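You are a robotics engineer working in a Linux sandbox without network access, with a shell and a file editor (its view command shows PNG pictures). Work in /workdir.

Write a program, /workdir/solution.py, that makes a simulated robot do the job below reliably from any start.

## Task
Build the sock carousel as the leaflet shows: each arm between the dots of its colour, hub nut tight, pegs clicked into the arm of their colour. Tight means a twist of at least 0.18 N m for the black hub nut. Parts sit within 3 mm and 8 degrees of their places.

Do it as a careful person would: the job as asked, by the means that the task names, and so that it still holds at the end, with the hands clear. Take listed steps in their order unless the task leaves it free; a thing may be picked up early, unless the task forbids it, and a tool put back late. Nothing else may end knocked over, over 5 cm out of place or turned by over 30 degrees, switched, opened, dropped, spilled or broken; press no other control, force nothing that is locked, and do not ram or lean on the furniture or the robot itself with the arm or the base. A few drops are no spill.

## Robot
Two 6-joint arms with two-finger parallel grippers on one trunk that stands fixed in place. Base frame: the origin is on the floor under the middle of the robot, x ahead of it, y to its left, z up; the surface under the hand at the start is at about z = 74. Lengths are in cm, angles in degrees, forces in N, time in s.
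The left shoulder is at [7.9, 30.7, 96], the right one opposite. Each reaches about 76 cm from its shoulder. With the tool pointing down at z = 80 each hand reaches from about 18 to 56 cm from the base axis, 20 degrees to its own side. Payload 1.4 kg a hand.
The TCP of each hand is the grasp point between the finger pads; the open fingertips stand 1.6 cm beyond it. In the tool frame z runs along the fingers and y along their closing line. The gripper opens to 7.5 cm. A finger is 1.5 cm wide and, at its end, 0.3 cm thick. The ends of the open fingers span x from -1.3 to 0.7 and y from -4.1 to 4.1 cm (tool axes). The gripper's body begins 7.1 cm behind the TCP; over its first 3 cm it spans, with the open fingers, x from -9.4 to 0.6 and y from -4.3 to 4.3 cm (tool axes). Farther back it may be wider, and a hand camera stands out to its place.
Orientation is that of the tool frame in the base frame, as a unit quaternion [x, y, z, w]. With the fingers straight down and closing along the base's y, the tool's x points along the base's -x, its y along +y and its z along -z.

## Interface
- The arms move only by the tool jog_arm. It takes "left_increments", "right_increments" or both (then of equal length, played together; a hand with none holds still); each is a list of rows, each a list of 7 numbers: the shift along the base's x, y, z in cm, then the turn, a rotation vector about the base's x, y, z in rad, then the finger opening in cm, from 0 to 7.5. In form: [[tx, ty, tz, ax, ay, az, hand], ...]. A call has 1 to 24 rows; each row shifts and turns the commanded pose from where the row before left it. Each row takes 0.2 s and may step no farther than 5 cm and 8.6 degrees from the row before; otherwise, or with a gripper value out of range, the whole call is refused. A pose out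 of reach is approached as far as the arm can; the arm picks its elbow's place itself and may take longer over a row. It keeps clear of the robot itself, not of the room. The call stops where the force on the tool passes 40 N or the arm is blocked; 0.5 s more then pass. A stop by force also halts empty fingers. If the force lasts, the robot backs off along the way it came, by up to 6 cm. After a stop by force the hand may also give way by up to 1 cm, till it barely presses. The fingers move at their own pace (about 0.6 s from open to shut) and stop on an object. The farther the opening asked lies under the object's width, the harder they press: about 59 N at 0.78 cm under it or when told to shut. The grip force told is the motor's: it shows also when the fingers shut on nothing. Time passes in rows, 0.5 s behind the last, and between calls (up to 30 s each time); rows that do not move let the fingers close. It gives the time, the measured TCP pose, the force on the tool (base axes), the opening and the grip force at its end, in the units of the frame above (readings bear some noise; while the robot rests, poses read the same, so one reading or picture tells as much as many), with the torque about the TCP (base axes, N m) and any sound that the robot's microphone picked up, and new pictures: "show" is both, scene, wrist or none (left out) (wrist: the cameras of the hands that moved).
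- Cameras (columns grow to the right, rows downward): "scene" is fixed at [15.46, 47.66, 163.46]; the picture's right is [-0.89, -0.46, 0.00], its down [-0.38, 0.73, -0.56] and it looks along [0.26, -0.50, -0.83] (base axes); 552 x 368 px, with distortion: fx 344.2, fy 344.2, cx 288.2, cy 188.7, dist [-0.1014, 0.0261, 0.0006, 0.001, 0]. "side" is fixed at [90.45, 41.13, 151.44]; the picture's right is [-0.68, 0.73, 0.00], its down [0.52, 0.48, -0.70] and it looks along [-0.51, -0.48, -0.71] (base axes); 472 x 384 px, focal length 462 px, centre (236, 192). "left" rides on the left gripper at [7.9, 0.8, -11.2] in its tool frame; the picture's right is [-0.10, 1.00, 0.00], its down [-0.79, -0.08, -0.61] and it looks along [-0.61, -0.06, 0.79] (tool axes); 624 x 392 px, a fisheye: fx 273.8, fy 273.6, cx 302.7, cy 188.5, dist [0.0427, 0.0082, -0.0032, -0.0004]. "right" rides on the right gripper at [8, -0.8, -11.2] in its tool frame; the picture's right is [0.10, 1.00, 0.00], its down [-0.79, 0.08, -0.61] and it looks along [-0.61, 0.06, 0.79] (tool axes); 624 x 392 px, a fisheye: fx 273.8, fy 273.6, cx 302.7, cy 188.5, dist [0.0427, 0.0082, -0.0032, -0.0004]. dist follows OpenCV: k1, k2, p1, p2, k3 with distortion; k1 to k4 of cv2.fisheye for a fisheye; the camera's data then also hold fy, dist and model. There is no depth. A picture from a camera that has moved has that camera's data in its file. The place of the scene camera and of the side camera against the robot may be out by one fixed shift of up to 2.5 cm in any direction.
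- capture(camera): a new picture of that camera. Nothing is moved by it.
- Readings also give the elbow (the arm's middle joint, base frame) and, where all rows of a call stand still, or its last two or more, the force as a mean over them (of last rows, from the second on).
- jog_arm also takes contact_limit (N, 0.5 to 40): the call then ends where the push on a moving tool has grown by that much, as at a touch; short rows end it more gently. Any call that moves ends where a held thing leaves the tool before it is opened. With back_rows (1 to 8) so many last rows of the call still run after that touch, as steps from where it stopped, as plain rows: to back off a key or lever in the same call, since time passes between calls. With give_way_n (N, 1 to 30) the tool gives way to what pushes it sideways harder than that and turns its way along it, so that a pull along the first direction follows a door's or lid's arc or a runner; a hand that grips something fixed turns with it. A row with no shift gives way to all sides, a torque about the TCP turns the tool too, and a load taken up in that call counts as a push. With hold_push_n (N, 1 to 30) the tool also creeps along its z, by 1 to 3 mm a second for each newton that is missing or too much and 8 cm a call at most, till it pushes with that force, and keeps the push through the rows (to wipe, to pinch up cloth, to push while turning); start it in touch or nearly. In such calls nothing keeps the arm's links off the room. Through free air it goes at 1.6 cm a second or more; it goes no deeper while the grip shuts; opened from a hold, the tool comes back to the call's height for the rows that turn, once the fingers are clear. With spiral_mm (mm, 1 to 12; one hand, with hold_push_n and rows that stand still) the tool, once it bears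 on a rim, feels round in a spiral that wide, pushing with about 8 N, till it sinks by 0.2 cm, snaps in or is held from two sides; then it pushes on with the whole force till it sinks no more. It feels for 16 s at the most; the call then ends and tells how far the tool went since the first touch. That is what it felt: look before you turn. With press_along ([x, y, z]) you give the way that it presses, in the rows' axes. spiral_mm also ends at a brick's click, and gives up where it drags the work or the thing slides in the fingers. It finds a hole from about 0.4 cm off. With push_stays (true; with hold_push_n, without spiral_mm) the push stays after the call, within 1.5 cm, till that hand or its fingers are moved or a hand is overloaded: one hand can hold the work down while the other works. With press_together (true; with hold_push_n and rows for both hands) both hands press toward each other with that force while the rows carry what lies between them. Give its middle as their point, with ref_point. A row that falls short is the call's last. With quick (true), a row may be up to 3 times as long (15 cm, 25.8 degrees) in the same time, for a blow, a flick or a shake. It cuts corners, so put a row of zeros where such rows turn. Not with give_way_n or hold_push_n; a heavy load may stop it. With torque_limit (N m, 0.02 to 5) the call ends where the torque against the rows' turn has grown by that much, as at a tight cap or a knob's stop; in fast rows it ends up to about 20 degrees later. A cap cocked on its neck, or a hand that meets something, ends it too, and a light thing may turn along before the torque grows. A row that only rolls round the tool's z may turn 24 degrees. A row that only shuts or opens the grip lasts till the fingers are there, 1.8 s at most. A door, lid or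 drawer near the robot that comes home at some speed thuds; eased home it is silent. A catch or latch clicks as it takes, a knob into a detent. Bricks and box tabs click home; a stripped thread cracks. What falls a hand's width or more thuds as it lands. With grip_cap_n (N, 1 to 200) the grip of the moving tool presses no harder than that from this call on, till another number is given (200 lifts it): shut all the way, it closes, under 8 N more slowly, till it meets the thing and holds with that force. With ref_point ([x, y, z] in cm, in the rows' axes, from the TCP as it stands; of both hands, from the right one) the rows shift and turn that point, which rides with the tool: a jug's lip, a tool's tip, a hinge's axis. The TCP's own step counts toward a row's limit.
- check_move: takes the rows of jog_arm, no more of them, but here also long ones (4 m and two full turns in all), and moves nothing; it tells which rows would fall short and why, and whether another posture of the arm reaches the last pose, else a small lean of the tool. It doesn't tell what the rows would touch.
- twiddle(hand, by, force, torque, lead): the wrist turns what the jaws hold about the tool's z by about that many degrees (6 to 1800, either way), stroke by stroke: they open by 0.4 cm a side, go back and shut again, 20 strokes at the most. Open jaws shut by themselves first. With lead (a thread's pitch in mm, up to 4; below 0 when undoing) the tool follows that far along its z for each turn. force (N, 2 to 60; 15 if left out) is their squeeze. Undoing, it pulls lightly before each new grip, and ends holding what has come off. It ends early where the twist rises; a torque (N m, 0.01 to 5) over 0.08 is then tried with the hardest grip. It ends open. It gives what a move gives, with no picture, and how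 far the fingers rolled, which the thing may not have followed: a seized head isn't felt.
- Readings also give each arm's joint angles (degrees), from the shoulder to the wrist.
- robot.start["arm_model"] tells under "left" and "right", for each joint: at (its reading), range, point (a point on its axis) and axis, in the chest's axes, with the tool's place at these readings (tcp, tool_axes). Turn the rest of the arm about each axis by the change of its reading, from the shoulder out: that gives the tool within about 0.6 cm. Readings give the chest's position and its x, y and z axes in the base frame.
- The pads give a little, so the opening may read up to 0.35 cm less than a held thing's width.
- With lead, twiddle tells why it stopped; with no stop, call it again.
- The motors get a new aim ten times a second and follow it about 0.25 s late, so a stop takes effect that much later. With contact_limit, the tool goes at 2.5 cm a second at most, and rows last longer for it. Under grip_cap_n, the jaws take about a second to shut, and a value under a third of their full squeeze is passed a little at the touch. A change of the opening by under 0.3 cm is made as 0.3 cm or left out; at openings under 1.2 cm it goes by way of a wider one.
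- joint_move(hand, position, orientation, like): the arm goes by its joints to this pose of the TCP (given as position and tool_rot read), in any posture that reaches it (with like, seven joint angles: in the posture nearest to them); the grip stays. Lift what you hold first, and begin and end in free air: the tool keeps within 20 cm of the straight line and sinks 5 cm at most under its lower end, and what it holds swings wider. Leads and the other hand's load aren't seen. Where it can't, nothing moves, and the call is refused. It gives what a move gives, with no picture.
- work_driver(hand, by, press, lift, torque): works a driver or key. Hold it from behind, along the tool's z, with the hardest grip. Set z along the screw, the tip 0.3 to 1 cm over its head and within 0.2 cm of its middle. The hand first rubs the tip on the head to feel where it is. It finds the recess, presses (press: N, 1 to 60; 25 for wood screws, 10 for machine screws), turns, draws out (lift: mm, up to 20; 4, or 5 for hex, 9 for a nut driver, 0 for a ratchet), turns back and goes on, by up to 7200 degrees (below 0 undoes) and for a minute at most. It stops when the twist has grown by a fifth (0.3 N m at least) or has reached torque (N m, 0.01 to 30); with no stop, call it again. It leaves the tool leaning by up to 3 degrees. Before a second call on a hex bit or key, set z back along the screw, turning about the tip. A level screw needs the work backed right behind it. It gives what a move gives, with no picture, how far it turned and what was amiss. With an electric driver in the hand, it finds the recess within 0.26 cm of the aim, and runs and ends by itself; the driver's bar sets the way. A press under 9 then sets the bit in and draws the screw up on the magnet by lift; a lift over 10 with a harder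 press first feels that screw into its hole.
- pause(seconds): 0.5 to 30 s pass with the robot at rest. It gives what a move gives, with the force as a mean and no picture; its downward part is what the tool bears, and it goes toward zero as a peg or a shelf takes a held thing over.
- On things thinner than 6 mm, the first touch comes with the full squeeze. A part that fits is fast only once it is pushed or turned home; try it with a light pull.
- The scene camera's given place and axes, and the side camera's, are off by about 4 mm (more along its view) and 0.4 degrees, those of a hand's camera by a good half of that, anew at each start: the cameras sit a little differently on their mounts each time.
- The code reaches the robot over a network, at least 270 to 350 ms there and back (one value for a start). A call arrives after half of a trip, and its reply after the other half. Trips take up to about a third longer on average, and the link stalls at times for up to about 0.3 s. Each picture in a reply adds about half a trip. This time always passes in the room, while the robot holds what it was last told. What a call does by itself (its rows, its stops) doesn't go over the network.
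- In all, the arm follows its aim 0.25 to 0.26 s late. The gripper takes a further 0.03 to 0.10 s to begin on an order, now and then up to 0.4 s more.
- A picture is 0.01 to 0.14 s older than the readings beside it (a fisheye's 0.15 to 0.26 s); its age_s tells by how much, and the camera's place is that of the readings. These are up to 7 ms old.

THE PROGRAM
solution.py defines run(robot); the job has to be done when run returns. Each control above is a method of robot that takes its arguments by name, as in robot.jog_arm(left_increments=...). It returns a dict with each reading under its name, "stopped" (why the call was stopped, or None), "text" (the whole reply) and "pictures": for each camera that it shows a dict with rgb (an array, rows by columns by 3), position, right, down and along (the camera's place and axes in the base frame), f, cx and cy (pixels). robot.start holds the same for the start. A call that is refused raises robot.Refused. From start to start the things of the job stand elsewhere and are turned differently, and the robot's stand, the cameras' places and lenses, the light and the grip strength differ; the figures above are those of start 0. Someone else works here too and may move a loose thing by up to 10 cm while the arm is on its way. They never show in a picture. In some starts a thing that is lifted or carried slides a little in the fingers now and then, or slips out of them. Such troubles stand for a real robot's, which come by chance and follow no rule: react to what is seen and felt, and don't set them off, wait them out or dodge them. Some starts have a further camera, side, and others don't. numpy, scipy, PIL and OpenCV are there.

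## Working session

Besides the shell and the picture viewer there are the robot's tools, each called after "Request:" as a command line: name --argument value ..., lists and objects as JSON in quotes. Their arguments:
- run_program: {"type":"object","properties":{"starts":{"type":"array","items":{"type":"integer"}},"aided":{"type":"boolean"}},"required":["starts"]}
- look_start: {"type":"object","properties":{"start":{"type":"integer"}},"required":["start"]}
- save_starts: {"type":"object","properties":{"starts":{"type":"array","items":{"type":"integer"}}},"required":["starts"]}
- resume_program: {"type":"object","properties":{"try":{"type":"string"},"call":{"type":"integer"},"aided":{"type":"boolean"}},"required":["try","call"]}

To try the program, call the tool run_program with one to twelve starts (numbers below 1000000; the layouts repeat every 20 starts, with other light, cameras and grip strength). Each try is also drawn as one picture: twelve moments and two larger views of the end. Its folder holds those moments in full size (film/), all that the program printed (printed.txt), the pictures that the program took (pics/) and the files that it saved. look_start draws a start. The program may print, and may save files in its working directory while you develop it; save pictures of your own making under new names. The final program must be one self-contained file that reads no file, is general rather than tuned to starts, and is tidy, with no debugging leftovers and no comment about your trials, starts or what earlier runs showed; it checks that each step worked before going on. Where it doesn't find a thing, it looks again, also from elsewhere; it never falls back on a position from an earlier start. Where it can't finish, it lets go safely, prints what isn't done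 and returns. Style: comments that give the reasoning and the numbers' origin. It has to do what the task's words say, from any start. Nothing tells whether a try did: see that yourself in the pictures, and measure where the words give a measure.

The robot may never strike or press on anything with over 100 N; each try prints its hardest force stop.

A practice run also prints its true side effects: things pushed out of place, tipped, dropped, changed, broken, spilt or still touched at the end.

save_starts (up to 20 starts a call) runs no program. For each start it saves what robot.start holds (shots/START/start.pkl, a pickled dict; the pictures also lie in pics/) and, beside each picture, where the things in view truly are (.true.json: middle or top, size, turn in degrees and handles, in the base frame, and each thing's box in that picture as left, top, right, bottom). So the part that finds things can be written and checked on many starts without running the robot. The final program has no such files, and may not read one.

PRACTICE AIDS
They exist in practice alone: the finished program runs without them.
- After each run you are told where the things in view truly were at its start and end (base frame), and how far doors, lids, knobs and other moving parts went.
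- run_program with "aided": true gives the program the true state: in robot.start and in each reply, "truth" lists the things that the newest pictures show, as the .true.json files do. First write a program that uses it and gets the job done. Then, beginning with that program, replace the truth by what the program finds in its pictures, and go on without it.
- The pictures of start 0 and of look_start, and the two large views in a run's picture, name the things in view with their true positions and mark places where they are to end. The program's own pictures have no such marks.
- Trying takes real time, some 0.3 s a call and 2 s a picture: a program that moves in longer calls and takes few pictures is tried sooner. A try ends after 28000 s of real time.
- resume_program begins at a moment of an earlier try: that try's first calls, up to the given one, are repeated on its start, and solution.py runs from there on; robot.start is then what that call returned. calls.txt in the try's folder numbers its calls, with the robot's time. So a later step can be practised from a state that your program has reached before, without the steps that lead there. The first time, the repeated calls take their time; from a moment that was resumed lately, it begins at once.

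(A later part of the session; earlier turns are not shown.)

Request:
run_program --starts '[112,113,114,115,116,117,118,119,125,136,147,162]'

```text
start 112: the program ran to its end; ended at 1649 s after 741 calls; force stops 0; side effects: none; picture: runs/031_start112/film.png
truly, at the start (base frame, cm): red carousel arm middle [27.5, -31.0, 75.6], turned -90.0 degrees; orange carousel arm middle [27.5, 19.0, 75.6], turned -90.0 degrees; yellow carousel arm middle [32.1, -30.3, 75.6], turned -76.0 degrees; green carousel arm middle [37.6, 17.3, 75.6], turned -111.0 degrees; blue carousel arm middle [37.5, -31.0, 75.6], turned -90.0 degrees; purple carousel arm middle [32.5, 19.0, 75.6], turned -90.0 degrees; red swivel peg middle [50.0, 14.5, 78.7], turned 0.0 degrees; red swivel peg middle [44.0, -36.9, 78.7], turned 0.0 degrees; orange swivel peg middle [44.0, 19.7, 78.7], turned 0.0 degrees; orange swivel peg middle [44.0, -26.5, 78.7], turned 0.0 degrees; yellow swivel peg middle [50.0, -36.9, 78.7], turned 0.0 degrees; yellow swivel peg middle [50.0, 19.7, 78.7], turned 0.0 degrees; green swivel peg middle [50.0, -26.5, 78.7], turned 0.0 degrees; green swivel peg middle [44.0, 24.9, 78.7], turned 0.0 degrees; blue swivel peg middle [44.0, -31.7, 78.7], turned 0.0 degrees; blue swivel peg middle [44.0, 14.5, 78.7], turned 0.0 degrees
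truly, at the end (base frame, cm): red carousel arm middle [38.5, -13.5, 76.4], turned -93.0 degrees; orange carousel arm middle [45.6, -10.0, 76.4], turned 147.0 degrees; yellow carousel arm middle [45.9, -2.0, 76.4], turned 27.0 degrees; green carousel arm middle [39.3, 2.3, 76.4], turned -93.0 degrees; blue carousel arm middle [32.2, -1.4, 76.4], turned -33.0 degrees; purple carousel arm middle [31.9, -9.3, 76.4], turned -153.0 degrees; red swivel peg middle [38.7, -11.0, 79.8], turned -48.0 degrees; red swivel peg middle [38.4, -16.0, 79.8], turned 27.0 degrees; orange swivel peg middle [43.5, -8.6, 79.8], turned -47.0 degrees; orange swivel peg middle [47.7, -11.3, 79.8], turned 72.0 degrees; yellow swivel peg middle [43.7, -3.2, 79.8], turned 43.0 degrees; yellow swivel peg middle [48.2, -0.9, 79.8], turned -33.0 degrees; green swivel peg middle [39.2, -0.2, 79.8], turned 43.0 degrees; green swivel peg middle [39.4, 4.8, 79.8], turned -47.0 degrees; blue swivel peg middle [34.3, -2.7, 79.8], turned 43.0 degrees; blue swivel peg middle [30.1, 0.0, 79.8], turned -63.0 degrees

start 113: the program ran to its end; ended at 1591 s after 720 calls; force stops 0; side effects: none; picture: runs/031_start113/film.png
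truly, at the start (base frame, cm): red carousel arm middle [32.5, -31.0, 75.6], turned -90.0 degrees; orange carousel arm middle [32.5, 19.0, 75.6], turned -90.0 degrees; yellow carousel arm middle [37.5, -31.0, 75.6], turned -90.0 degrees; green carousel arm middle [42.5, 19.0, 75.6], turned -90.0 degrees; blue carousel arm middle [42.5, -31.0, 75.6], turned -90.0 degrees; purple carousel arm middle [37.5, 19.0, 75.6], turned -90.0 degrees; red swivel peg middle [55.0, 14.5, 78.7], turned 0.0 degrees; red swivel peg middle [49.0, -36.9, 78.7], turned 0.0 degrees; orange swivel peg middle [49.0, 19.7, 78.7], turned 0.0 degrees; orange swivel peg middle [49.0, -26.5, 78.7], turned 0.0 degrees; yellow swivel peg middle [55.0, -36.9, 78.7], turned 0.0 degrees; yellow swivel peg middle [55.0, 19.7, 78.7], turned 0.0 degrees; green swivel peg middle [55.0, -26.5, 78.7], turned 0.0 degrees; green swivel peg middle [49.0, 24.9, 78.7], turned 0.0 degrees; blue swivel peg middle [49.0, -31.7, 78.7], turned 0.0 degrees; blue swivel peg middle [49.0, 14.5, 78.7], turned 0.0 degrees
truly, at the end (base frame, cm): red carousel arm middle [43.9, -14.1, 76.4], turned 90.0 degrees; orange carousel arm middle [50.8, -10.2, 76.4], turned 150.0 degrees; yellow carousel arm middle [50.8, -2.3, 76.4], turned 29.0 degrees; green carousel arm middle [44.0, 1.7, 76.4], turned -90.0 degrees; blue carousel arm middle [37.1, -2.2, 76.4], turned -30.0 degrees; purple carousel arm middle [37.0, -10.1, 76.4], turned -150.0 degrees; red swivel peg middle [43.9, -11.6, 79.8], turned -45.0 degrees; red swivel peg middle [43.9, -16.6, 79.8], turned 16.0 degrees; orange swivel peg middle [48.6, -9.0, 79.8], turned -45.0 degrees; orange swivel peg middle [52.9, -11.5, 79.8], turned 15.0 degrees; yellow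 swivel peg middle [48.7, -3.5, 79.8], turned 30.0 degrees; yellow swivel peg middle [53.0, -1.1, 79.8], turned -29.0 degrees; green swivel peg middle [43.9, -0.8, 79.8], turned 30.0 degrees; green swivel peg middle [44.0, 4.2, 79.8], turned -30.0 degrees; blue swivel peg middle [39.2, -3.5, 79.8], turned 45.0 degrees; blue swivel peg middle [34.9, -1.0, 79.8], turned -46.0 degrees

start 114: the program ran to its end; ended at 1512 s after 693 calls; force stops 0; side effects: none; picture: runs/031_start114/film.png
truly, at the start (base frame, cm): red carousel arm middle [27.5, -31.0, 75.6], turned -90.0 degrees; orange carousel arm middle [27.5, 19.0, 75.6], turned -90.0 degrees; yellow carousel arm middle [32.5, -31.0, 75.6], turned -90.0 degrees; green carousel arm middle [37.5, 19.0, 75.6], turned -90.0 degrees; blue carousel arm middle [37.5, -31.0, 75.6], turned -90.0 degrees; purple carousel arm middle [30.6, 18.1, 75.6], turned -90.0 degrees; red swivel peg middle [50.0, 14.5, 78.7], turned 0.0 degrees; red swivel peg middle [44.0, -36.9, 78.7], turned 0.0 degrees; orange swivel peg middle [44.0, 19.7, 78.7], turned 0.0 degrees; orange swivel peg middle [44.0, -26.5, 78.7], turned 0.0 degrees; yellow swivel peg middle [50.0, -36.9, 78.7], turned 0.0 degrees; yellow swivel peg middle [50.0, 19.7, 78.7], turned 0.0 degrees; green swivel peg middle [50.0, -26.5, 78.7], turned 0.0 degrees; green swivel peg middle [44.0, 24.9, 78.7], turned 0.0 degrees; blue swivel peg middle [44.0, -31.7, 78.7], turned 0.0 degrees; blue swivel peg middle [44.0, 14.5, 78.7], turned 0.0 degrees
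truly, at the end (base frame, cm): red carousel arm middle [38.5, -14.1, 76.4], turned 88.0 degrees; orange carousel arm middle [45.5, -10.4, 76.4], turned 149.0 degrees; yellow carousel arm middle [45.7, -2.4, 76.4], turned 28.0 degrees; green carousel arm middle [39.0, 1.7, 76.4], turned -92.0 degrees; blue carousel arm middle [32.0, -2.0, 76.4], turned -32.0 degrees; purple carousel arm middle [31.8, -10.0, 76.4], turned 29.0 degrees; red swivel peg middle [38.6, -11.6, 79.8], turned -47.0 degrees; red swivel peg middle [38.5, -16.6, 79.8], turned 14.0 degrees; orange swivel peg middle [43.4, -9.1, 79.8], turned -46.0 degrees; orange swivel peg middle [47.6, -11.7, 79.8], turned 29.0 degrees; yellow swivel peg middle [43.5, -3.6, 79.8], turned 28.0 degrees; yellow swivel peg middle [47.9, -1.2, 79.8], turned -31.0 degrees; green swivel peg middle [38.9, -0.8, 79.8], turned 45.0 degrees; green swivel peg middle [39.1, 4.2, 79.8], turned -32.0 degrees; blue swivel peg middle [34.1, -3.4, 79.8], turned 44.0 degrees; blue swivel peg middle [29.9, -0.7, 79.8], turned -47.0 degrees

start 115: the program ran to its end; ended at 1543 s after 711 calls; force stops 0; side effects: none; picture: runs/031_start115/film.png
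truly, at the start (base frame, cm): red carousel arm middle [27.5, -31.0, 75.6], turned -90.0 degrees; orange carousel arm middle [27.5, 19.0, 75.6], turned -90.0 degrees; yellow carousel arm middle [32.5, -31.0, 75.6], turned -90.0 degrees; green carousel arm middle [37.5, 19.0, 75.6], turned -90.0 degrees; blue carousel arm middle [37.5, -31.0, 75.6], turned -90.0 degrees; purple carousel arm middle [32.5, 19.0, 75.6], turned -90.0 degrees; red swivel peg middle [50.0, 14.5, 78.7], turned 0.0 degrees; red swivel peg middle [44.0, -36.9, 78.7], turned 0.0 degrees; orange swivel peg middle [44.0, 19.7, 78.7], turned 0.0 degrees; orange swivel peg middle [44.0, -26.5, 78.7], turned 0.0 degrees; yellow swivel peg middle [50.0, -36.9, 78.7], turned 0.0 degrees; yellow swivel peg middle [50.0, 19.7, 78.7], turned 0.0 degrees; green swivel peg middle [50.0, -26.5, 78.7], turned 0.0 degrees; green swivel peg middle [44.0, 24.9, 78.7], turned 0.0 degrees; blue swivel peg middle [44.0, -31.7, 78.7], turned 0.0 degrees; blue swivel peg middle [44.0, 14.5, 78.7], turned 0.0 degrees
truly, at the end (base frame, cm): red carousel arm middle [37.9, -14.4, 76.4], turned 86.0 degrees; orange carousel arm middle [45.0, -10.9, 76.4], turned 146.0 degrees; yellow carousel arm middle [45.5, -3.0, 76.4], turned 26.0 degrees; green carousel arm middle [38.9, 1.4, 76.4], turned -94.0 degrees; blue carousel arm middle [31.9, -2.1, 76.4], turned -34.0 degrees; purple carousel arm middle [31.3, -10.0, 76.4], turned 26.0 degrees; red swivel peg middle [38.1, -11.9, 79.8], turned -49.0 degrees; red swivel peg middle [37.8, -16.9, 79.8], turned 27.0 degrees; orange swivel peg middle [42.9, -9.5, 79.8], turned -48.0 degrees; orange swivel peg middle [47.0, -12.3, 79.8], turned 27.0 degrees; yellow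 swivel peg middle [43.3, -4.1, 79.8], turned 27.0 degrees; yellow swivel peg middle [47.8, -1.9, 79.8], turned -33.0 degrees; green swivel peg middle [38.7, -1.1, 79.8], turned 41.0 degrees; green swivel peg middle [39.1, 3.9, 79.8], turned -34.0 degrees; blue swivel peg middle [34.0, -3.5, 79.8], turned 41.0 degrees; blue swivel peg middle [29.8, -0.7, 79.8], turned -50.0 degrees

start 116: the program ran to its end; ended at 1777 s after 778 calls; force stops 0; side effects: none; picture: runs/031_start116/film.png
truly, at the start (base frame, cm): red carousel arm middle [37.5, -21.0, 75.6], turned -90.0 degrees; orange carousel arm middle [37.5, 29.0, 75.6], turned -90.0 degrees; yellow carousel arm middle [42.5, -21.0, 75.6], turned -90.0 degrees; green carousel arm middle [47.5, 29.0, 75.6], turned -90.0 degrees; blue carousel arm middle [47.5, -21.0, 75.6], turned -90.0 degrees; purple carousel arm middle [42.5, 29.0, 75.6], turned -90.0 degrees; red swivel peg middle [60.0, 24.5, 78.7], turned 0.0 degrees; red swivel peg middle [54.0, -26.9, 78.7], turned 0.0 degrees; orange swivel peg middle [54.0, 29.7, 78.7], turned 0.0 degrees; orange swivel peg middle [54.0, -16.5, 78.7], turned 0.0 degrees; yellow swivel peg middle [60.0, -26.9, 78.7], turned 0.0 degrees; yellow swivel peg middle [60.0, 29.7, 78.7], turned 0.0 degrees; green swivel peg middle [60.0, -16.5, 78.7], turned 0.0 degrees; green swivel peg middle [54.0, 34.9, 78.7], turned 0.0 degrees; blue swivel peg middle [54.0, -21.7, 78.7], turned 0.0 degrees; blue swivel peg middle [54.0, 24.5, 78.7], turned 0.0 degrees
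truly, at the end (base frame, cm): red carousel arm middle [50.2, -3.6, 76.4], turned -91.0 degrees; orange carousel arm middle [57.1, 0.1, 76.4], turned -31.0 degrees; yellow carousel arm middle [57.4, 8.1, 76.4], turned -152.0 degrees; green carousel arm middle [50.6, 12.2, 76.4], turned -91.0 degrees; blue carousel arm middle [43.7, 8.5, 76.4], turned -32.0 degrees; purple carousel arm middle [43.5, 0.6, 76.4], turned 28.0 degrees; red swivel peg middle [50.3, -1.1, 79.8], turned -31.0 degrees; red swivel peg middle [50.1, -6.1, 79.8], turned 29.0 degrees; orange swivel peg middle [55.0, 1.5, 79.8], turned -32.0 degrees; orange swivel peg middle [59.3, -1.2, 79.8], turned 28.0 degrees; yellow swivel peg middle [55.2, 6.9, 79.8], turned 43.0 degrees; yellow swivel peg middle [59.6, 9.2, 79.8], turned -15.0 degrees; green swivel peg middle [50.6, 9.7, 79.8], turned 44.0 degrees; green swivel peg middle [50.7, 14.7, 79.8], turned -16.0 degrees; blue swivel peg middle [41.6, 9.8, 79.8], turned 43.0 degrees; blue swivel peg middle [45.8, 7.2, 79.8], turned -32.0 degrees

start 117: the program ran to its end; ended at 1558 s after 697 calls; force stops 0; side effects: none; picture: runs/031_start117/film.png
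truly, at the start (base frame, cm): red carousel arm middle [27.5, -31.0, 75.6], turned -90.0 degrees; orange carousel arm middle [27.5, 19.0, 75.6], turned -90.0 degrees; yellow carousel arm middle [32.5, -31.0, 75.6], turned -90.0 degrees; green carousel arm middle [37.3, 17.4, 75.6], turned -73.0 degrees; blue carousel arm middle [37.5, -31.0, 75.6], turned -90.0 degrees; purple carousel arm middle [32.5, 19.0, 75.6], turned -90.0 degrees; red swivel peg middle [50.0, 14.5, 78.7], turned 0.0 degrees; red swivel peg middle [44.0, -36.9, 78.7], turned 0.0 degrees; orange swivel peg middle [44.0, 19.7, 78.7], turned 0.0 degrees; orange swivel peg middle [44.0, -26.5, 78.7], turned 0.0 degrees; yellow swivel peg middle [50.0, -36.9, 78.7], turned 0.0 degrees; yellow swivel peg middle [50.0, 19.7, 78.7], turned 0.0 degrees; green swivel peg middle [50.0, -26.5, 78.7], turned 0.0 degrees; green swivel peg middle [44.0, 24.9, 78.7], turned 0.0 degrees; blue swivel peg middle [44.0, -31.7, 78.7], turned 0.0 degrees; blue swivel peg middle [44.0, 14.5, 78.7], turned 0.0 degrees
truly, at the end (base frame, cm): red carousel arm middle [38.7, -14.0, 76.4], turned 90.0 degrees; orange carousel arm middle [45.6, -10.1, 76.4], turned 150.0 degrees; yellow carousel arm middle [45.6, -2.2, 76.4], turned 30.0 degrees; green carousel arm middle [38.8, 1.8, 76.4], turned -90.0 degrees; blue carousel arm middle [31.9, -2.1, 76.4], turned -30.0 degrees; purple carousel arm middle [31.9, -10.1, 76.4], turned 30.0 degrees; red swivel peg middle [38.7, -11.5, 79.8], turned -45.0 degrees; red swivel peg middle [38.7, -16.5, 79.8], turned 15.0 degrees; orange swivel peg middle [43.4, -8.8, 79.8], turned -45.0 degrees; orange swivel peg middle [47.7, -11.3, 79.8], turned 30.0 degrees; yellow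 swivel peg middle [43.5, -3.4, 79.8], turned 30.0 degrees; yellow swivel peg middle [47.8, -0.9, 79.8], turned -44.0 degrees; green swivel peg middle [38.8, -0.7, 79.8], turned 46.0 degrees; green swivel peg middle [38.8, 4.3, 79.8], turned -45.0 degrees; blue swivel peg middle [34.1, -3.3, 79.8], turned 45.0 degrees; blue swivel peg middle [29.8, -0.8, 79.8], turned -60.0 degrees

start 118: the program ran to its end; ended at 1759 s after 778 calls; force stops 0; side effects: none; picture: runs/031_start118/film.png
truly, at the start (base frame, cm): red carousel arm middle [37.5, -21.0, 75.6], turned -90.0 degrees; orange carousel arm middle [37.5, 29.0, 75.6], turned -90.0 degrees; yellow carousel arm middle [42.5, -21.0, 75.6], turned -90.0 degrees; green carousel arm middle [47.5, 29.0, 75.6], turned -90.0 degrees; blue carousel arm middle [47.5, -21.0, 75.6], turned -90.0 degrees; purple carousel arm middle [42.5, 29.0, 75.6], turned -90.0 degrees; red swivel peg middle [60.0, 24.5, 78.7], turned 0.0 degrees; red swivel peg middle [54.0, -26.9, 78.7], turned 0.0 degrees; orange swivel peg middle [54.0, 29.7, 78.7], turned 0.0 degrees; orange swivel peg middle [54.0, -16.5, 78.7], turned 0.0 degrees; yellow swivel peg middle [60.0, -26.9, 78.7], turned 0.0 degrees; yellow swivel peg middle [60.0, 29.7, 78.7], turned 0.0 degrees; green swivel peg middle [60.0, -16.5, 78.7], turned 0.0 degrees; green swivel peg middle [54.0, 34.9, 78.7], turned 0.0 degrees; blue swivel peg middle [54.0, -21.7, 78.7], turned 0.0 degrees; blue swivel peg middle [54.0, 24.5, 78.7], turned 0.0 degrees
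truly, at the end (base frame, cm): red carousel arm middle [51.6, -4.5, 76.4], turned -90.0 degrees; orange carousel arm middle [58.5, -0.6, 76.4], turned -30.0 degrees; yellow carousel arm middle [58.5, 7.3, 76.4], turned -151.0 degrees; green carousel arm middle [51.7, 11.3, 76.4], turned -90.0 degrees; blue carousel arm middle [44.8, 7.4, 76.4], turned -30.0 degrees; purple carousel arm middle [44.9, -0.6, 76.4], turned 30.0 degrees; red swivel peg middle [51.6, -2.0, 79.8], turned -45.0 degrees; red swivel peg middle [51.6, -7.0, 79.8], turned 30.0 degrees; orange swivel peg middle [56.4, 0.7, 79.8], turned -30.0 degrees; orange swivel peg middle [60.7, -1.8, 79.8], turned 29.0 degrees; yellow swivel peg middle [56.4, 6.1, 79.8], turned 30.0 degrees; yellow swivel peg middle [60.7, 8.5, 79.8], turned -30.0 degrees; green swivel peg middle [51.7, 8.8, 79.9], turned 45.0 degrees; green swivel peg middle [51.7, 13.8, 79.8], turned -15.0 degrees; blue swivel peg middle [42.7, 8.6, 79.8], turned 46.0 degrees; blue swivel peg middle [47.0, 6.1, 79.8], turned -30.0 degrees

start 119: the program ran to its end; ended at 1631 s after 724 calls; force stops 0; side effects: none; picture: runs/031_start119/film.png
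truly, at the start (base frame, cm): red carousel arm middle [37.5, -36.0, 75.6], turned -90.0 degrees; orange carousel arm middle [37.5, 14.0, 75.6], turned -90.0 degrees; yellow carousel arm middle [42.5, -36.0, 75.6], turned -90.0 degrees; green carousel arm middle [47.5, 14.0, 75.6], turned -90.0 degrees; blue carousel arm middle [47.5, -36.0, 75.6], turned -90.0 degrees; purple carousel arm middle [42.5, 14.0, 75.6], turned -90.0 degrees; red swivel peg middle [60.0, 9.5, 78.7], turned 0.0 degrees; red swivel peg middle [54.0, -41.9, 78.7], turned 0.0 degrees; orange swivel peg middle [54.0, 14.7, 78.7], turned 0.0 degrees; orange swivel peg middle [54.0, -31.5, 78.7], turned 0.0 degrees; yellow swivel peg middle [60.0, -41.9, 78.7], turned 0.0 degrees; yellow swivel peg middle [60.0, 14.7, 78.7], turned 0.0 degrees; green swivel peg middle [60.0, -31.5, 78.7], turned 0.0 degrees; green swivel peg middle [54.0, 19.9, 78.7], turned 0.0 degrees; blue swivel peg middle [54.0, -36.7, 78.7], turned 0.0 degrees; blue swivel peg middle [54.0, 9.5, 78.7], turned 0.0 degrees
truly, at the end (base frame, cm): red carousel arm middle [49.8, -19.9, 76.4], turned 91.0 degrees; orange carousel arm middle [56.6, -15.9, 76.4], turned 151.0 degrees; yellow carousel arm middle [56.5, -8.0, 76.4], turned 31.0 degrees; green carousel arm middle [49.5, -4.1, 76.4], turned -89.0 degrees; blue carousel arm middle [42.8, -8.2, 76.4], turned -29.0 degrees; purple carousel arm middle [42.9, -16.1, 76.4], turned -149.0 degrees; red swivel peg middle [49.8, -17.4, 79.8], turned -45.0 degrees; red swivel peg middle [49.9, -22.4, 79.8], turned 16.0 degrees; orange swivel peg middle [54.4, -14.7, 79.8], turned -44.0 degrees; orange swivel peg middle [58.7, -17.1, 79.8], turned 16.0 degrees; yellow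 swivel peg middle [58.6, -6.7, 79.9], turned 31.0 degrees; yellow swivel peg middle [54.4, -9.3, 79.8], turned -44.0 degrees; green swivel peg middle [49.6, -6.6, 79.8], turned 31.0 degrees; green swivel peg middle [49.5, -1.6, 79.8], turned -44.0 degrees; blue swivel peg middle [45.0, -9.4, 79.8], turned 31.0 degrees; blue swivel peg middle [40.6, -7.0, 79.8], turned -44.0 degrees

start 125: the program ran to its end; ended at 1615 s after 732 calls; force stops 0; side effects: none; picture: runs/031_start125/film.png
truly, at the start (base frame, cm): red carousel arm middle [37.5, -21.0, 75.6], turned -90.0 degrees; orange carousel arm middle [37.5, 29.0, 75.6], turned -90.0 degrees; yellow carousel arm middle [42.5, -21.0, 75.6], turned -90.0 degrees; green carousel arm middle [47.5, 29.0, 75.6], turned -90.0 degrees; blue carousel arm middle [47.5, -21.0, 75.6], turned -90.0 degrees; purple carousel arm middle [42.5, 29.0, 75.6], turned -90.0 degrees; red swivel peg middle [60.0, 24.5, 78.7], turned 0.0 degrees; red swivel peg middle [54.0, -26.9, 78.7], turned 0.0 degrees; orange swivel peg middle [54.0, 29.7, 78.7], turned 0.0 degrees; orange swivel peg middle [54.0, -16.5, 78.7], turned 0.0 degrees; yellow swivel peg middle [60.0, -26.9, 78.7], turned 0.0 degrees; yellow swivel peg middle [60.0, 29.7, 78.7], turned 0.0 degrees; green swivel peg middle [60.0, -16.5, 78.7], turned 0.0 degrees; green swivel peg middle [54.0, 34.9, 78.7], turned 0.0 degrees; blue swivel peg middle [54.0, -21.7, 78.7], turned 0.0 degrees; blue swivel peg middle [54.0, 24.5, 78.7], turned 0.0 degrees
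truly, at the end (base frame, cm): red carousel arm middle [50.0, -3.0, 76.4], turned -90.0 degrees; orange carousel arm middle [56.8, 1.0, 76.4], turned -29.0 degrees; yellow carousel arm middle [56.7, 8.9, 76.4], turned -150.0 degrees; green carousel arm middle [49.9, 12.8, 76.4], turned -90.0 degrees; blue carousel arm middle [43.0, 8.7, 76.4], turned -30.0 degrees; purple carousel arm middle [43.1, 0.9, 76.4], turned 30.0 degrees; red swivel peg middle [49.9, -0.5, 79.8], turned -30.0 degrees; red swivel peg middle [50.0, -5.5, 79.8], turned 31.0 degrees; orange swivel peg middle [54.6, 2.2, 79.8], turned -29.0 degrees; orange swivel peg middle [59.0, -0.2, 79.8], turned 30.0 degrees; yellow swivel peg middle [54.5, 7.6, 79.8], turned 46.0 degrees; yellow swivel peg middle [58.8, 10.1, 79.8], turned -14.0 degrees; green swivel peg middle [49.9, 10.3, 79.8], turned 47.0 degrees; green swivel peg middle [49.9, 15.3, 79.8], turned -15.0 degrees; blue swivel peg middle [40.8, 10.0, 79.8], turned 46.0 degrees; blue swivel peg middle [45.2, 7.5, 79.8], turned -30.0 degrees

start 136: the program ran to its end; ended at 1822 s after 795 calls; force stops 0; side effects: none; picture: runs/031_start136/film.png
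truly, at the start (base frame, cm): red carousel arm middle [37.5, -21.0, 75.6], turned -90.0 degrees; orange carousel arm middle [37.5, 29.0, 75.6], turned -90.0 degrees; yellow carousel arm middle [42.5, -21.0, 75.6], turned -90.0 degrees; green carousel arm middle [47.5, 29.0, 75.6], turned -90.0 degrees; blue carousel arm middle [47.5, -21.0, 75.6], turned -90.0 degrees; purple carousel arm middle [42.5, 29.0, 75.6], turned -90.0 degrees; red swivel peg middle [60.0, 24.5, 78.7], turned 0.0 degrees; red swivel peg middle [54.0, -26.9, 78.7], turned 0.0 degrees; orange swivel peg middle [54.0, 29.7, 78.7], turned 0.0 degrees; orange swivel peg middle [54.0, -16.5, 78.7], turned 0.0 degrees; yellow swivel peg middle [60.0, -26.9, 78.7], turned 0.0 degrees; yellow swivel peg middle [60.0, 29.7, 78.7], turned 0.0 degrees; green swivel peg middle [60.0, -16.5, 78.7], turned 0.0 degrees; green swivel peg middle [54.0, 34.9, 78.7], turned 0.0 degrees; blue swivel peg middle [54.0, -21.7, 78.7], turned 0.0 degrees; blue swivel peg middle [54.0, 24.5, 78.7], turned 0.0 degrees
truly, at the end (base frame, cm): red carousel arm middle [52.8, -3.6, 76.4], turned -91.0 degrees; orange carousel arm middle [59.7, 0.3, 76.4], turned -30.0 degrees; yellow carousel arm middle [59.8, 8.2, 76.4], turned -151.0 degrees; green carousel arm middle [53.1, 12.3, 76.4], turned -91.0 degrees; blue carousel arm middle [46.1, 8.4, 76.4], turned -31.0 degrees; purple carousel arm middle [46.1, 0.5, 76.4], turned 29.0 degrees; red swivel peg middle [52.8, -1.1, 79.8], turned -31.0 degrees; red swivel peg middle [52.7, -6.1, 79.8], turned 30.0 degrees; orange swivel peg middle [57.6, 1.5, 79.8], turned -30.0 degrees; orange swivel peg middle [61.9, -1.0, 79.8], turned 28.0 degrees; yellow swivel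 peg middle [57.6, 7.0, 79.8], turned 29.0 degrees; yellow swivel peg middle [62.0, 9.4, 79.8], turned -14.0 degrees; green swivel peg middle [53.0, 9.8, 79.8], turned 46.0 degrees; green swivel peg middle [53.1, 14.8, 79.8], turned -15.0 degrees; blue swivel peg middle [44.0, 9.6, 79.8], turned 45.0 degrees; blue swivel peg middle [48.3, 7.1, 79.8], turned -31.0 degrees

start 147: the program ran to its end; ended at 1498 s after 678 calls; force stops 0; side effects: none; picture: runs/031_start147/film.png
truly, at the start (base frame, cm): red carousel arm middle [32.5, -41.0, 75.6], turned -90.0 degrees; orange carousel arm middle [32.5, 9.0, 75.6], turned -90.0 degrees; yellow carousel arm middle [37.5, -41.0, 75.6], turned -90.0 degrees; green carousel arm middle [42.5, 9.0, 75.6], turned -90.0 degrees; blue carousel arm middle [42.5, -41.0, 75.6], turned -90.0 degrees; purple carousel arm middle [37.5, 9.0, 75.6], turned -90.0 degrees; red swivel peg middle [55.0, 4.5, 78.7], turned 0.0 degrees; red swivel peg middle [49.0, -46.9, 78.7], turned 0.0 degrees; orange swivel peg middle [49.0, 9.7, 78.7], turned 0.0 degrees; orange swivel peg middle [49.0, -36.5, 78.7], turned 0.0 degrees; yellow swivel peg middle [55.0, -46.9, 78.7], turned 0.0 degrees; yellow swivel peg middle [55.0, 9.7, 78.7], turned 0.0 degrees; green swivel peg middle [55.0, -36.5, 78.7], turned 0.0 degrees; green swivel peg middle [49.0, 14.9, 78.7], turned 0.0 degrees; blue swivel peg middle [49.0, -41.7, 78.7], turned 0.0 degrees; blue swivel peg middle [49.0, 4.5, 78.7], turned 0.0 degrees
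truly, at the end (base frame, cm): red carousel arm middle [44.6, -25.1, 76.4], turned 92.0 degrees; orange carousel arm middle [51.3, -20.8, 76.4], turned 152.0 degrees; yellow carousel arm middle [51.0, -12.9, 76.4], turned 32.0 degrees; green carousel arm middle [44.2, -9.2, 76.4], turned -88.0 degrees; blue carousel arm middle [37.4, -13.4, 76.4], turned -28.0 degrees; purple carousel arm middle [37.7, -21.3, 76.4], turned -148.0 degrees; red swivel peg middle [44.5, -22.6, 79.8], turned -59.0 degrees; red swivel peg middle [44.7, -27.5, 79.8], turned 2.0 degrees; orange swivel peg middle [53.5, -22.0, 79.8], turned 31.0 degrees; orange swivel peg middle [49.1, -19.7, 79.8], turned 17.0 degrees; yellow swivel peg middle [53.2, -11.6, 79.8], turned 17.0 degrees; yellow swivel peg middle [48.9, -14.3, 79.8], turned -42.0 degrees; green swivel peg middle [44.2, -11.7, 79.8], turned 32.0 degrees; green swivel peg middle [44.1, -6.7, 79.8], turned -44.0 degrees; blue swivel peg middle [39.6, -14.6, 79.8], turned 32.0 degrees; blue swivel peg middle [35.2, -12.2, 79.8], turned -58.0 degrees

start 162: the program ran to its end; ended at 1696 s after 762 calls; force stops 0; side effects: none; picture: runs/031_start162/film.png
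truly, at the start (base frame, cm): red carousel arm middle [37.5, -26.0, 75.6], turned -90.0 degrees; orange carousel arm middle [37.5, 24.0, 75.6], turned -90.0 degrees; yellow carousel arm middle [42.5, -26.0, 75.6], turned -90.0 degrees; green carousel arm middle [47.5, 24.0, 75.6], turned -90.0 degrees; blue carousel arm middle [47.5, -26.0, 75.6], turned -90.0 degrees; purple carousel arm middle [42.5, 24.0, 75.6], turned -90.0 degrees; red swivel peg middle [60.0, 19.5, 78.7], turned 0.0 degrees; red swivel peg middle [54.0, -31.9, 78.7], turned 0.0 degrees; orange swivel peg middle [54.0, 24.7, 78.7], turned 0.0 degrees; orange swivel peg middle [54.0, -21.5, 78.7], turned 0.0 degrees; yellow swivel peg middle [60.0, -31.9, 78.7], turned 0.0 degrees; yellow swivel peg middle [60.0, 24.7, 78.7], turned 0.0 degrees; green swivel peg middle [60.0, -21.5, 78.7], turned 0.0 degrees; green swivel peg middle [54.0, 29.9, 78.7], turned 0.0 degrees; blue swivel peg middle [54.0, -26.7, 78.7], turned 0.0 degrees; blue swivel peg middle [54.0, 19.5, 78.7], turned 0.0 degrees
truly, at the end (base frame, cm): red carousel arm middle [52.8, -9.4, 76.4], turned -88.0 degrees; orange carousel arm middle [59.5, -5.2, 76.4], turned -28.0 degrees; yellow carousel arm middle [59.3, 2.7, 76.4], turned -148.0 degrees; green carousel arm middle [52.3, 6.4, 76.4], turned -89.0 degrees; blue carousel arm middle [45.6, 2.3, 76.4], turned 152.0 degrees; purple carousel arm middle [45.8, -5.6, 76.4], turned 31.0 degrees; red swivel peg middle [52.7, -6.9, 79.8], turned -45.0 degrees; red swivel peg middle [52.9, -11.9, 79.8], turned 17.0 degrees; orange swivel peg middle [57.3, -4.1, 79.8], turned -28.0 degrees; orange swivel peg middle [61.7, -6.4, 79.8], turned 31.0 degrees; yellow swivel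 peg middle [57.2, 1.4, 79.8], turned 31.0 degrees; yellow swivel peg middle [61.4, 4.0, 79.8], turned -27.0 degrees; green swivel peg middle [52.4, 3.9, 79.8], turned 32.0 degrees; green swivel peg middle [52.3, 8.9, 79.8], turned -28.0 degrees; blue swivel peg middle [43.5, 3.5, 79.8], turned 47.0 degrees; blue swivel peg middle [47.8, 1.1, 79.8], turned -44.0 degrees
```

```bash
cd /workdir; for d in runs/031_*; do echo == $d $(grep "pressed" $d/log.txt | sed -E 's/.*pressed (True|False) calls ([0-9]+).*/\2/' | tr '\n' ' '); grep "PRINT\|RESET\|refit\|TEXT" $d/log.txt | grep -v "heard: snap'\]" | cut -c1-170; done
```

```text
== runs/031_start112 5 5 5 5 5 5 4 6 6 5 5 5
[ 117  269.6] PRINT the purple arm does not lie on its pins
[ 150  348.6] PRINT the yellow arm is not where it was
[ 741 1649.3] PRINT The carousel is built.
== runs/031_start113 6 5 5 5 6 5 5 5 5 6 5 5
[ 720 1590.4] PRINT The carousel is built.
== runs/031_start114 5 5 6 5 6 5 6 5 5 5 6 5
[ 693 1511.7] PRINT The carousel is built.
== runs/031_start115 6 6 6 5 5 5 5 4 5 5 5 5
[ 711 1543.3] PRINT The carousel is built.
== runs/031_start116 6 5 5 5 6 6 5 6 5 6 6 5
[ 778 1777.0] PRINT The carousel is built.
== runs/031_start117 5 5 5 5 5 5 5 5 6 4 5 6
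[ 697 1557.2] PRINT The carousel is built.
== runs/031_start118 5 5 5 5 6 5 5 5 5 4 5 5
[ 778 1759.0] PRINT The carousel is built.
== runs/031_start119 5 6 5 6 5 5 6 4 5 6 6 5
[ 724 1630.7] PRINT The carousel is built.
== runs/031_start125 6 6 5 5 6 6 6 6 5 6 5 5
[ 732 1614.6] PRINT The carousel is built.
== runs/031_start136 5 5 6 5 5 5 5 5 5 5 4 5
[ 101  236.8]   refit blue arm None 33 -> 37 43 [-0.03  0.   -0.01  0.08  1.28  0.05]
[ 795 1821.8] PRINT The carousel is built.
== runs/031_start147 5 5 5 5 5 5 5 6 5 5 6 6
[   3    7.2]   refit blue arm None 18 -> 28 29 [-0.06 -1.31  0.    0.    0.   -1.18]
[ 678 1497.8] PRINT The carousel is built.
== runs/031_start162 5 6 6 5 6 5 5 6 5 5 5 5
[ 140  330.8]   refit orange arm None 6 -> 64 72 [-0.11 -0.12  0.    0.    0.    1.12]
[ 762 1696.1] PRINT The carousel is built.
```

```bash
cd /workdir/dev; wc -l src/*.py sol.py; cat src/p1.py
```

```text
   154 src/p1.py
   243 src/p2.py
   271 src/p3.py
   173 src/p4.py
   242 src/p5.py
   214 src/p6.py
   368 src/p7.py
  1665 sol.py
  3330 total
"""Builds the sock carousel: six arms, the hub nut, six inner pegs, six outer pegs.

The arms' readings are off by centimetres while the parts fit within a millimetre or
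two, so every fine move is steered by the camera of the working hand. A model of the
kit is fitted to the edges in each picture, which tells where the hand, the wheel and
the held part lie against one another.

Lengths are in cm and angles in degrees. A frame is a 4 x 4 matrix. Sizes of the kit
and of the gripper are measured from pictures.
"""
import itertools
import math

import cv2
import numpy as np
from scipy.optimize import linear_sum_assignment
from scipy.spatial.transform import Rotation


class Trouble(Exception):
    """A step did not work out."""


class Lost(Trouble):
    """A hand's picture does not fit the model."""

    def __init__(self, hand):
        super().__init__(f"the {hand}'s picture does not fit the model")
        self.hand = hand


# ------------------------------------------------------------------------- frames

UP = np.array([0.0, 0.0, 1.0])
DOWN = np.diag([-1.0, 1.0, -1.0, 1.0])  # the tool pointing down, closing along y


def turn(axis, angle):
    """The frame turned about x (0), y (1) or z (2)."""
    cos, sin = math.cos(math.radians(angle)), math.sin(math.radians(angle))
    i, j = (axis + 1) % 3, (axis + 2) % 3
    frame = np.eye(4)
    frame[i, i], frame[i, j], frame[j, i], frame[j, j] = cos, -sin, sin, cos
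    return frame


def at(x=0.0, y=0.0, z=0.0, yaw=0.0):
    frame = turn(2, yaw)
    frame[:3, 3] = x, y, z
    return frame


def pointing(yaw, lean):
    """The tool pointing down, its fingers leaning forward in the direction yaw."""
    return turn(2, yaw) @ turn(1, -lean) @ DOWN


def inverse(frame):
    return np.linalg.inv(frame)


def carry(frame, points):
    return np.asarray(points, float) @ frame[:3, :3].T + frame[:3, 3]


def screw(twist):
    """The frame for a shift and a rotation vector."""
    frame = at(*twist[:3])
    frame[:3, :3] = Rotation.from_rotvec(twist[3:], degrees=True).as_matrix()
    return frame


def gap(start, end):
    """The shift and the rotation vector that take one frame to another."""
    rotation = Rotation.from_matrix(end[:3, :3] @ start[:3, :3].T)
    return np.r_[end[:3, 3] - start[:3, 3], rotation.as_rotvec(degrees=True)]


def nudged(frame, twist):
    """A frame shifted, and turned about its own origin, in the outer axes."""
    moved = screw(twist) @ at(*-frame[:3, 3]) @ frame
    return at(*frame[:3, 3]) @ moved


def heading(frame):
    return math.degrees(math.atan2(frame[1, 0], frame[0, 0]))


def wrapped(angle):
    return (angle + 180) % 360 - 180


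def spokes(angles):
    """Level unit vectors at these angles."""
    angles = np.radians(angles)
    return np.stack([np.cos(angles), np.sin(angles), 0 * angles], -1)


# --------------------------------------------------------------------- kinematics

# The joints from robot.start["arm_model"]: pan, shoulder, elbow, and the wrist's pitch,
# side and roll. Each has its offset from the one before, its axis and its zero.
CHAIN = [((0, 0, 0), 2, 0), ((2, 0, 0), 1, 0), ((0, 0, 26.4), 1, -90),
         ((24.5, 0, 6), 1, -90), ((0, 0, -7.4), 0, 0), ((0, 0, 0), 2, 0)]
WRIST_TO_TOOL = DOWN @ at(4.4, 0, 16.63)
UPPER_ARM, FOREARM = 26.4, math.hypot(24.5, 6)
STRAIGHT = math.degrees(math.atan2(6, 24.5))  # the elbow's angle at full stretch
# The joints' ranges, less room for the friction and push offsets.
LOWEST = np.array([-100, -60, 30, -82, -80, -108])
HIGHEST = np.array([100, 110, 162, 82, 80, 108])


def joint_frames(joints):
    frames = [np.eye(4)]
    for (offset, axis, zero), angle in zip(CHAIN, joints):
        frames.append(frames[-1] @ at(*offset) @ turn(axis, angle + zero))
    return frames[1:]


def tool_at(joints):
    """The tool's frame, seen from the arm's root."""
    return joint_frames(joints)[-1] @ WRIST_TO_TOOL


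def joints_for(tool):
    """The elbow-up joint angles for a tool frame, or None if it is too far."""
    wrist = tool @ inverse(WRIST_TO_TOOL)
    pan = math.degrees(math.atan2(wrist[1, 3], wrist[0, 3]))
    wrist = turn(2, -pan) @ wrist
    pitch = math.atan2(wrist[0, 2], wrist[2, 2])
    side = -math.asin(max(-1.0, min(1.0, wrist[1, 2])))
    roll = math.atan2(wrist[1, 0], wrist[1, 1])
    out = wrist[0, 3] - 2 + 7.4 * math.sin(pitch)
    up = wrist[2, 3] + 7.4 * math.cos(pitch)
    span = math.hypot(out, up)
    if not 5 < span < UPPER_ARM + FOREARM:
        return None
    rise = math.acos((span ** 2 + UPPER_ARM ** 2 - FOREARM ** 2) / (2 * span * UPPER_ARM))
    bend = math.acos((span ** 2 - UPPER_ARM ** 2 - FOREARM ** 2) / (2 * UPPER_ARM * FOREARM))
    shoulder = math.degrees(math.atan2(out, up) - rise)
    elbow = math.degrees(bend) + STRAIGHT
    return np.array([pan, shoulder, elbow, math.degrees(pitch) - shoulder - elbow + 180,
                     math.degrees(side), math.degrees(roll)])


def jacobian(joints):
    """The tool's shift (cm) and turn (degrees) for a degree of each joint."""
    frames = joint_frames(joints)
    tool = (frames[-1] @ WRIST_TO_TOOL)[:3, 3]
    axes = np.array([frame[:3, link[1]] for frame, link in zip(frames, CHAIN)])
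    levers = tool - np.array([frame[:3, 3] for frame in frames])
    return np.vstack([np.radians(np.cross(axes, levers)).T, axes.T])
```

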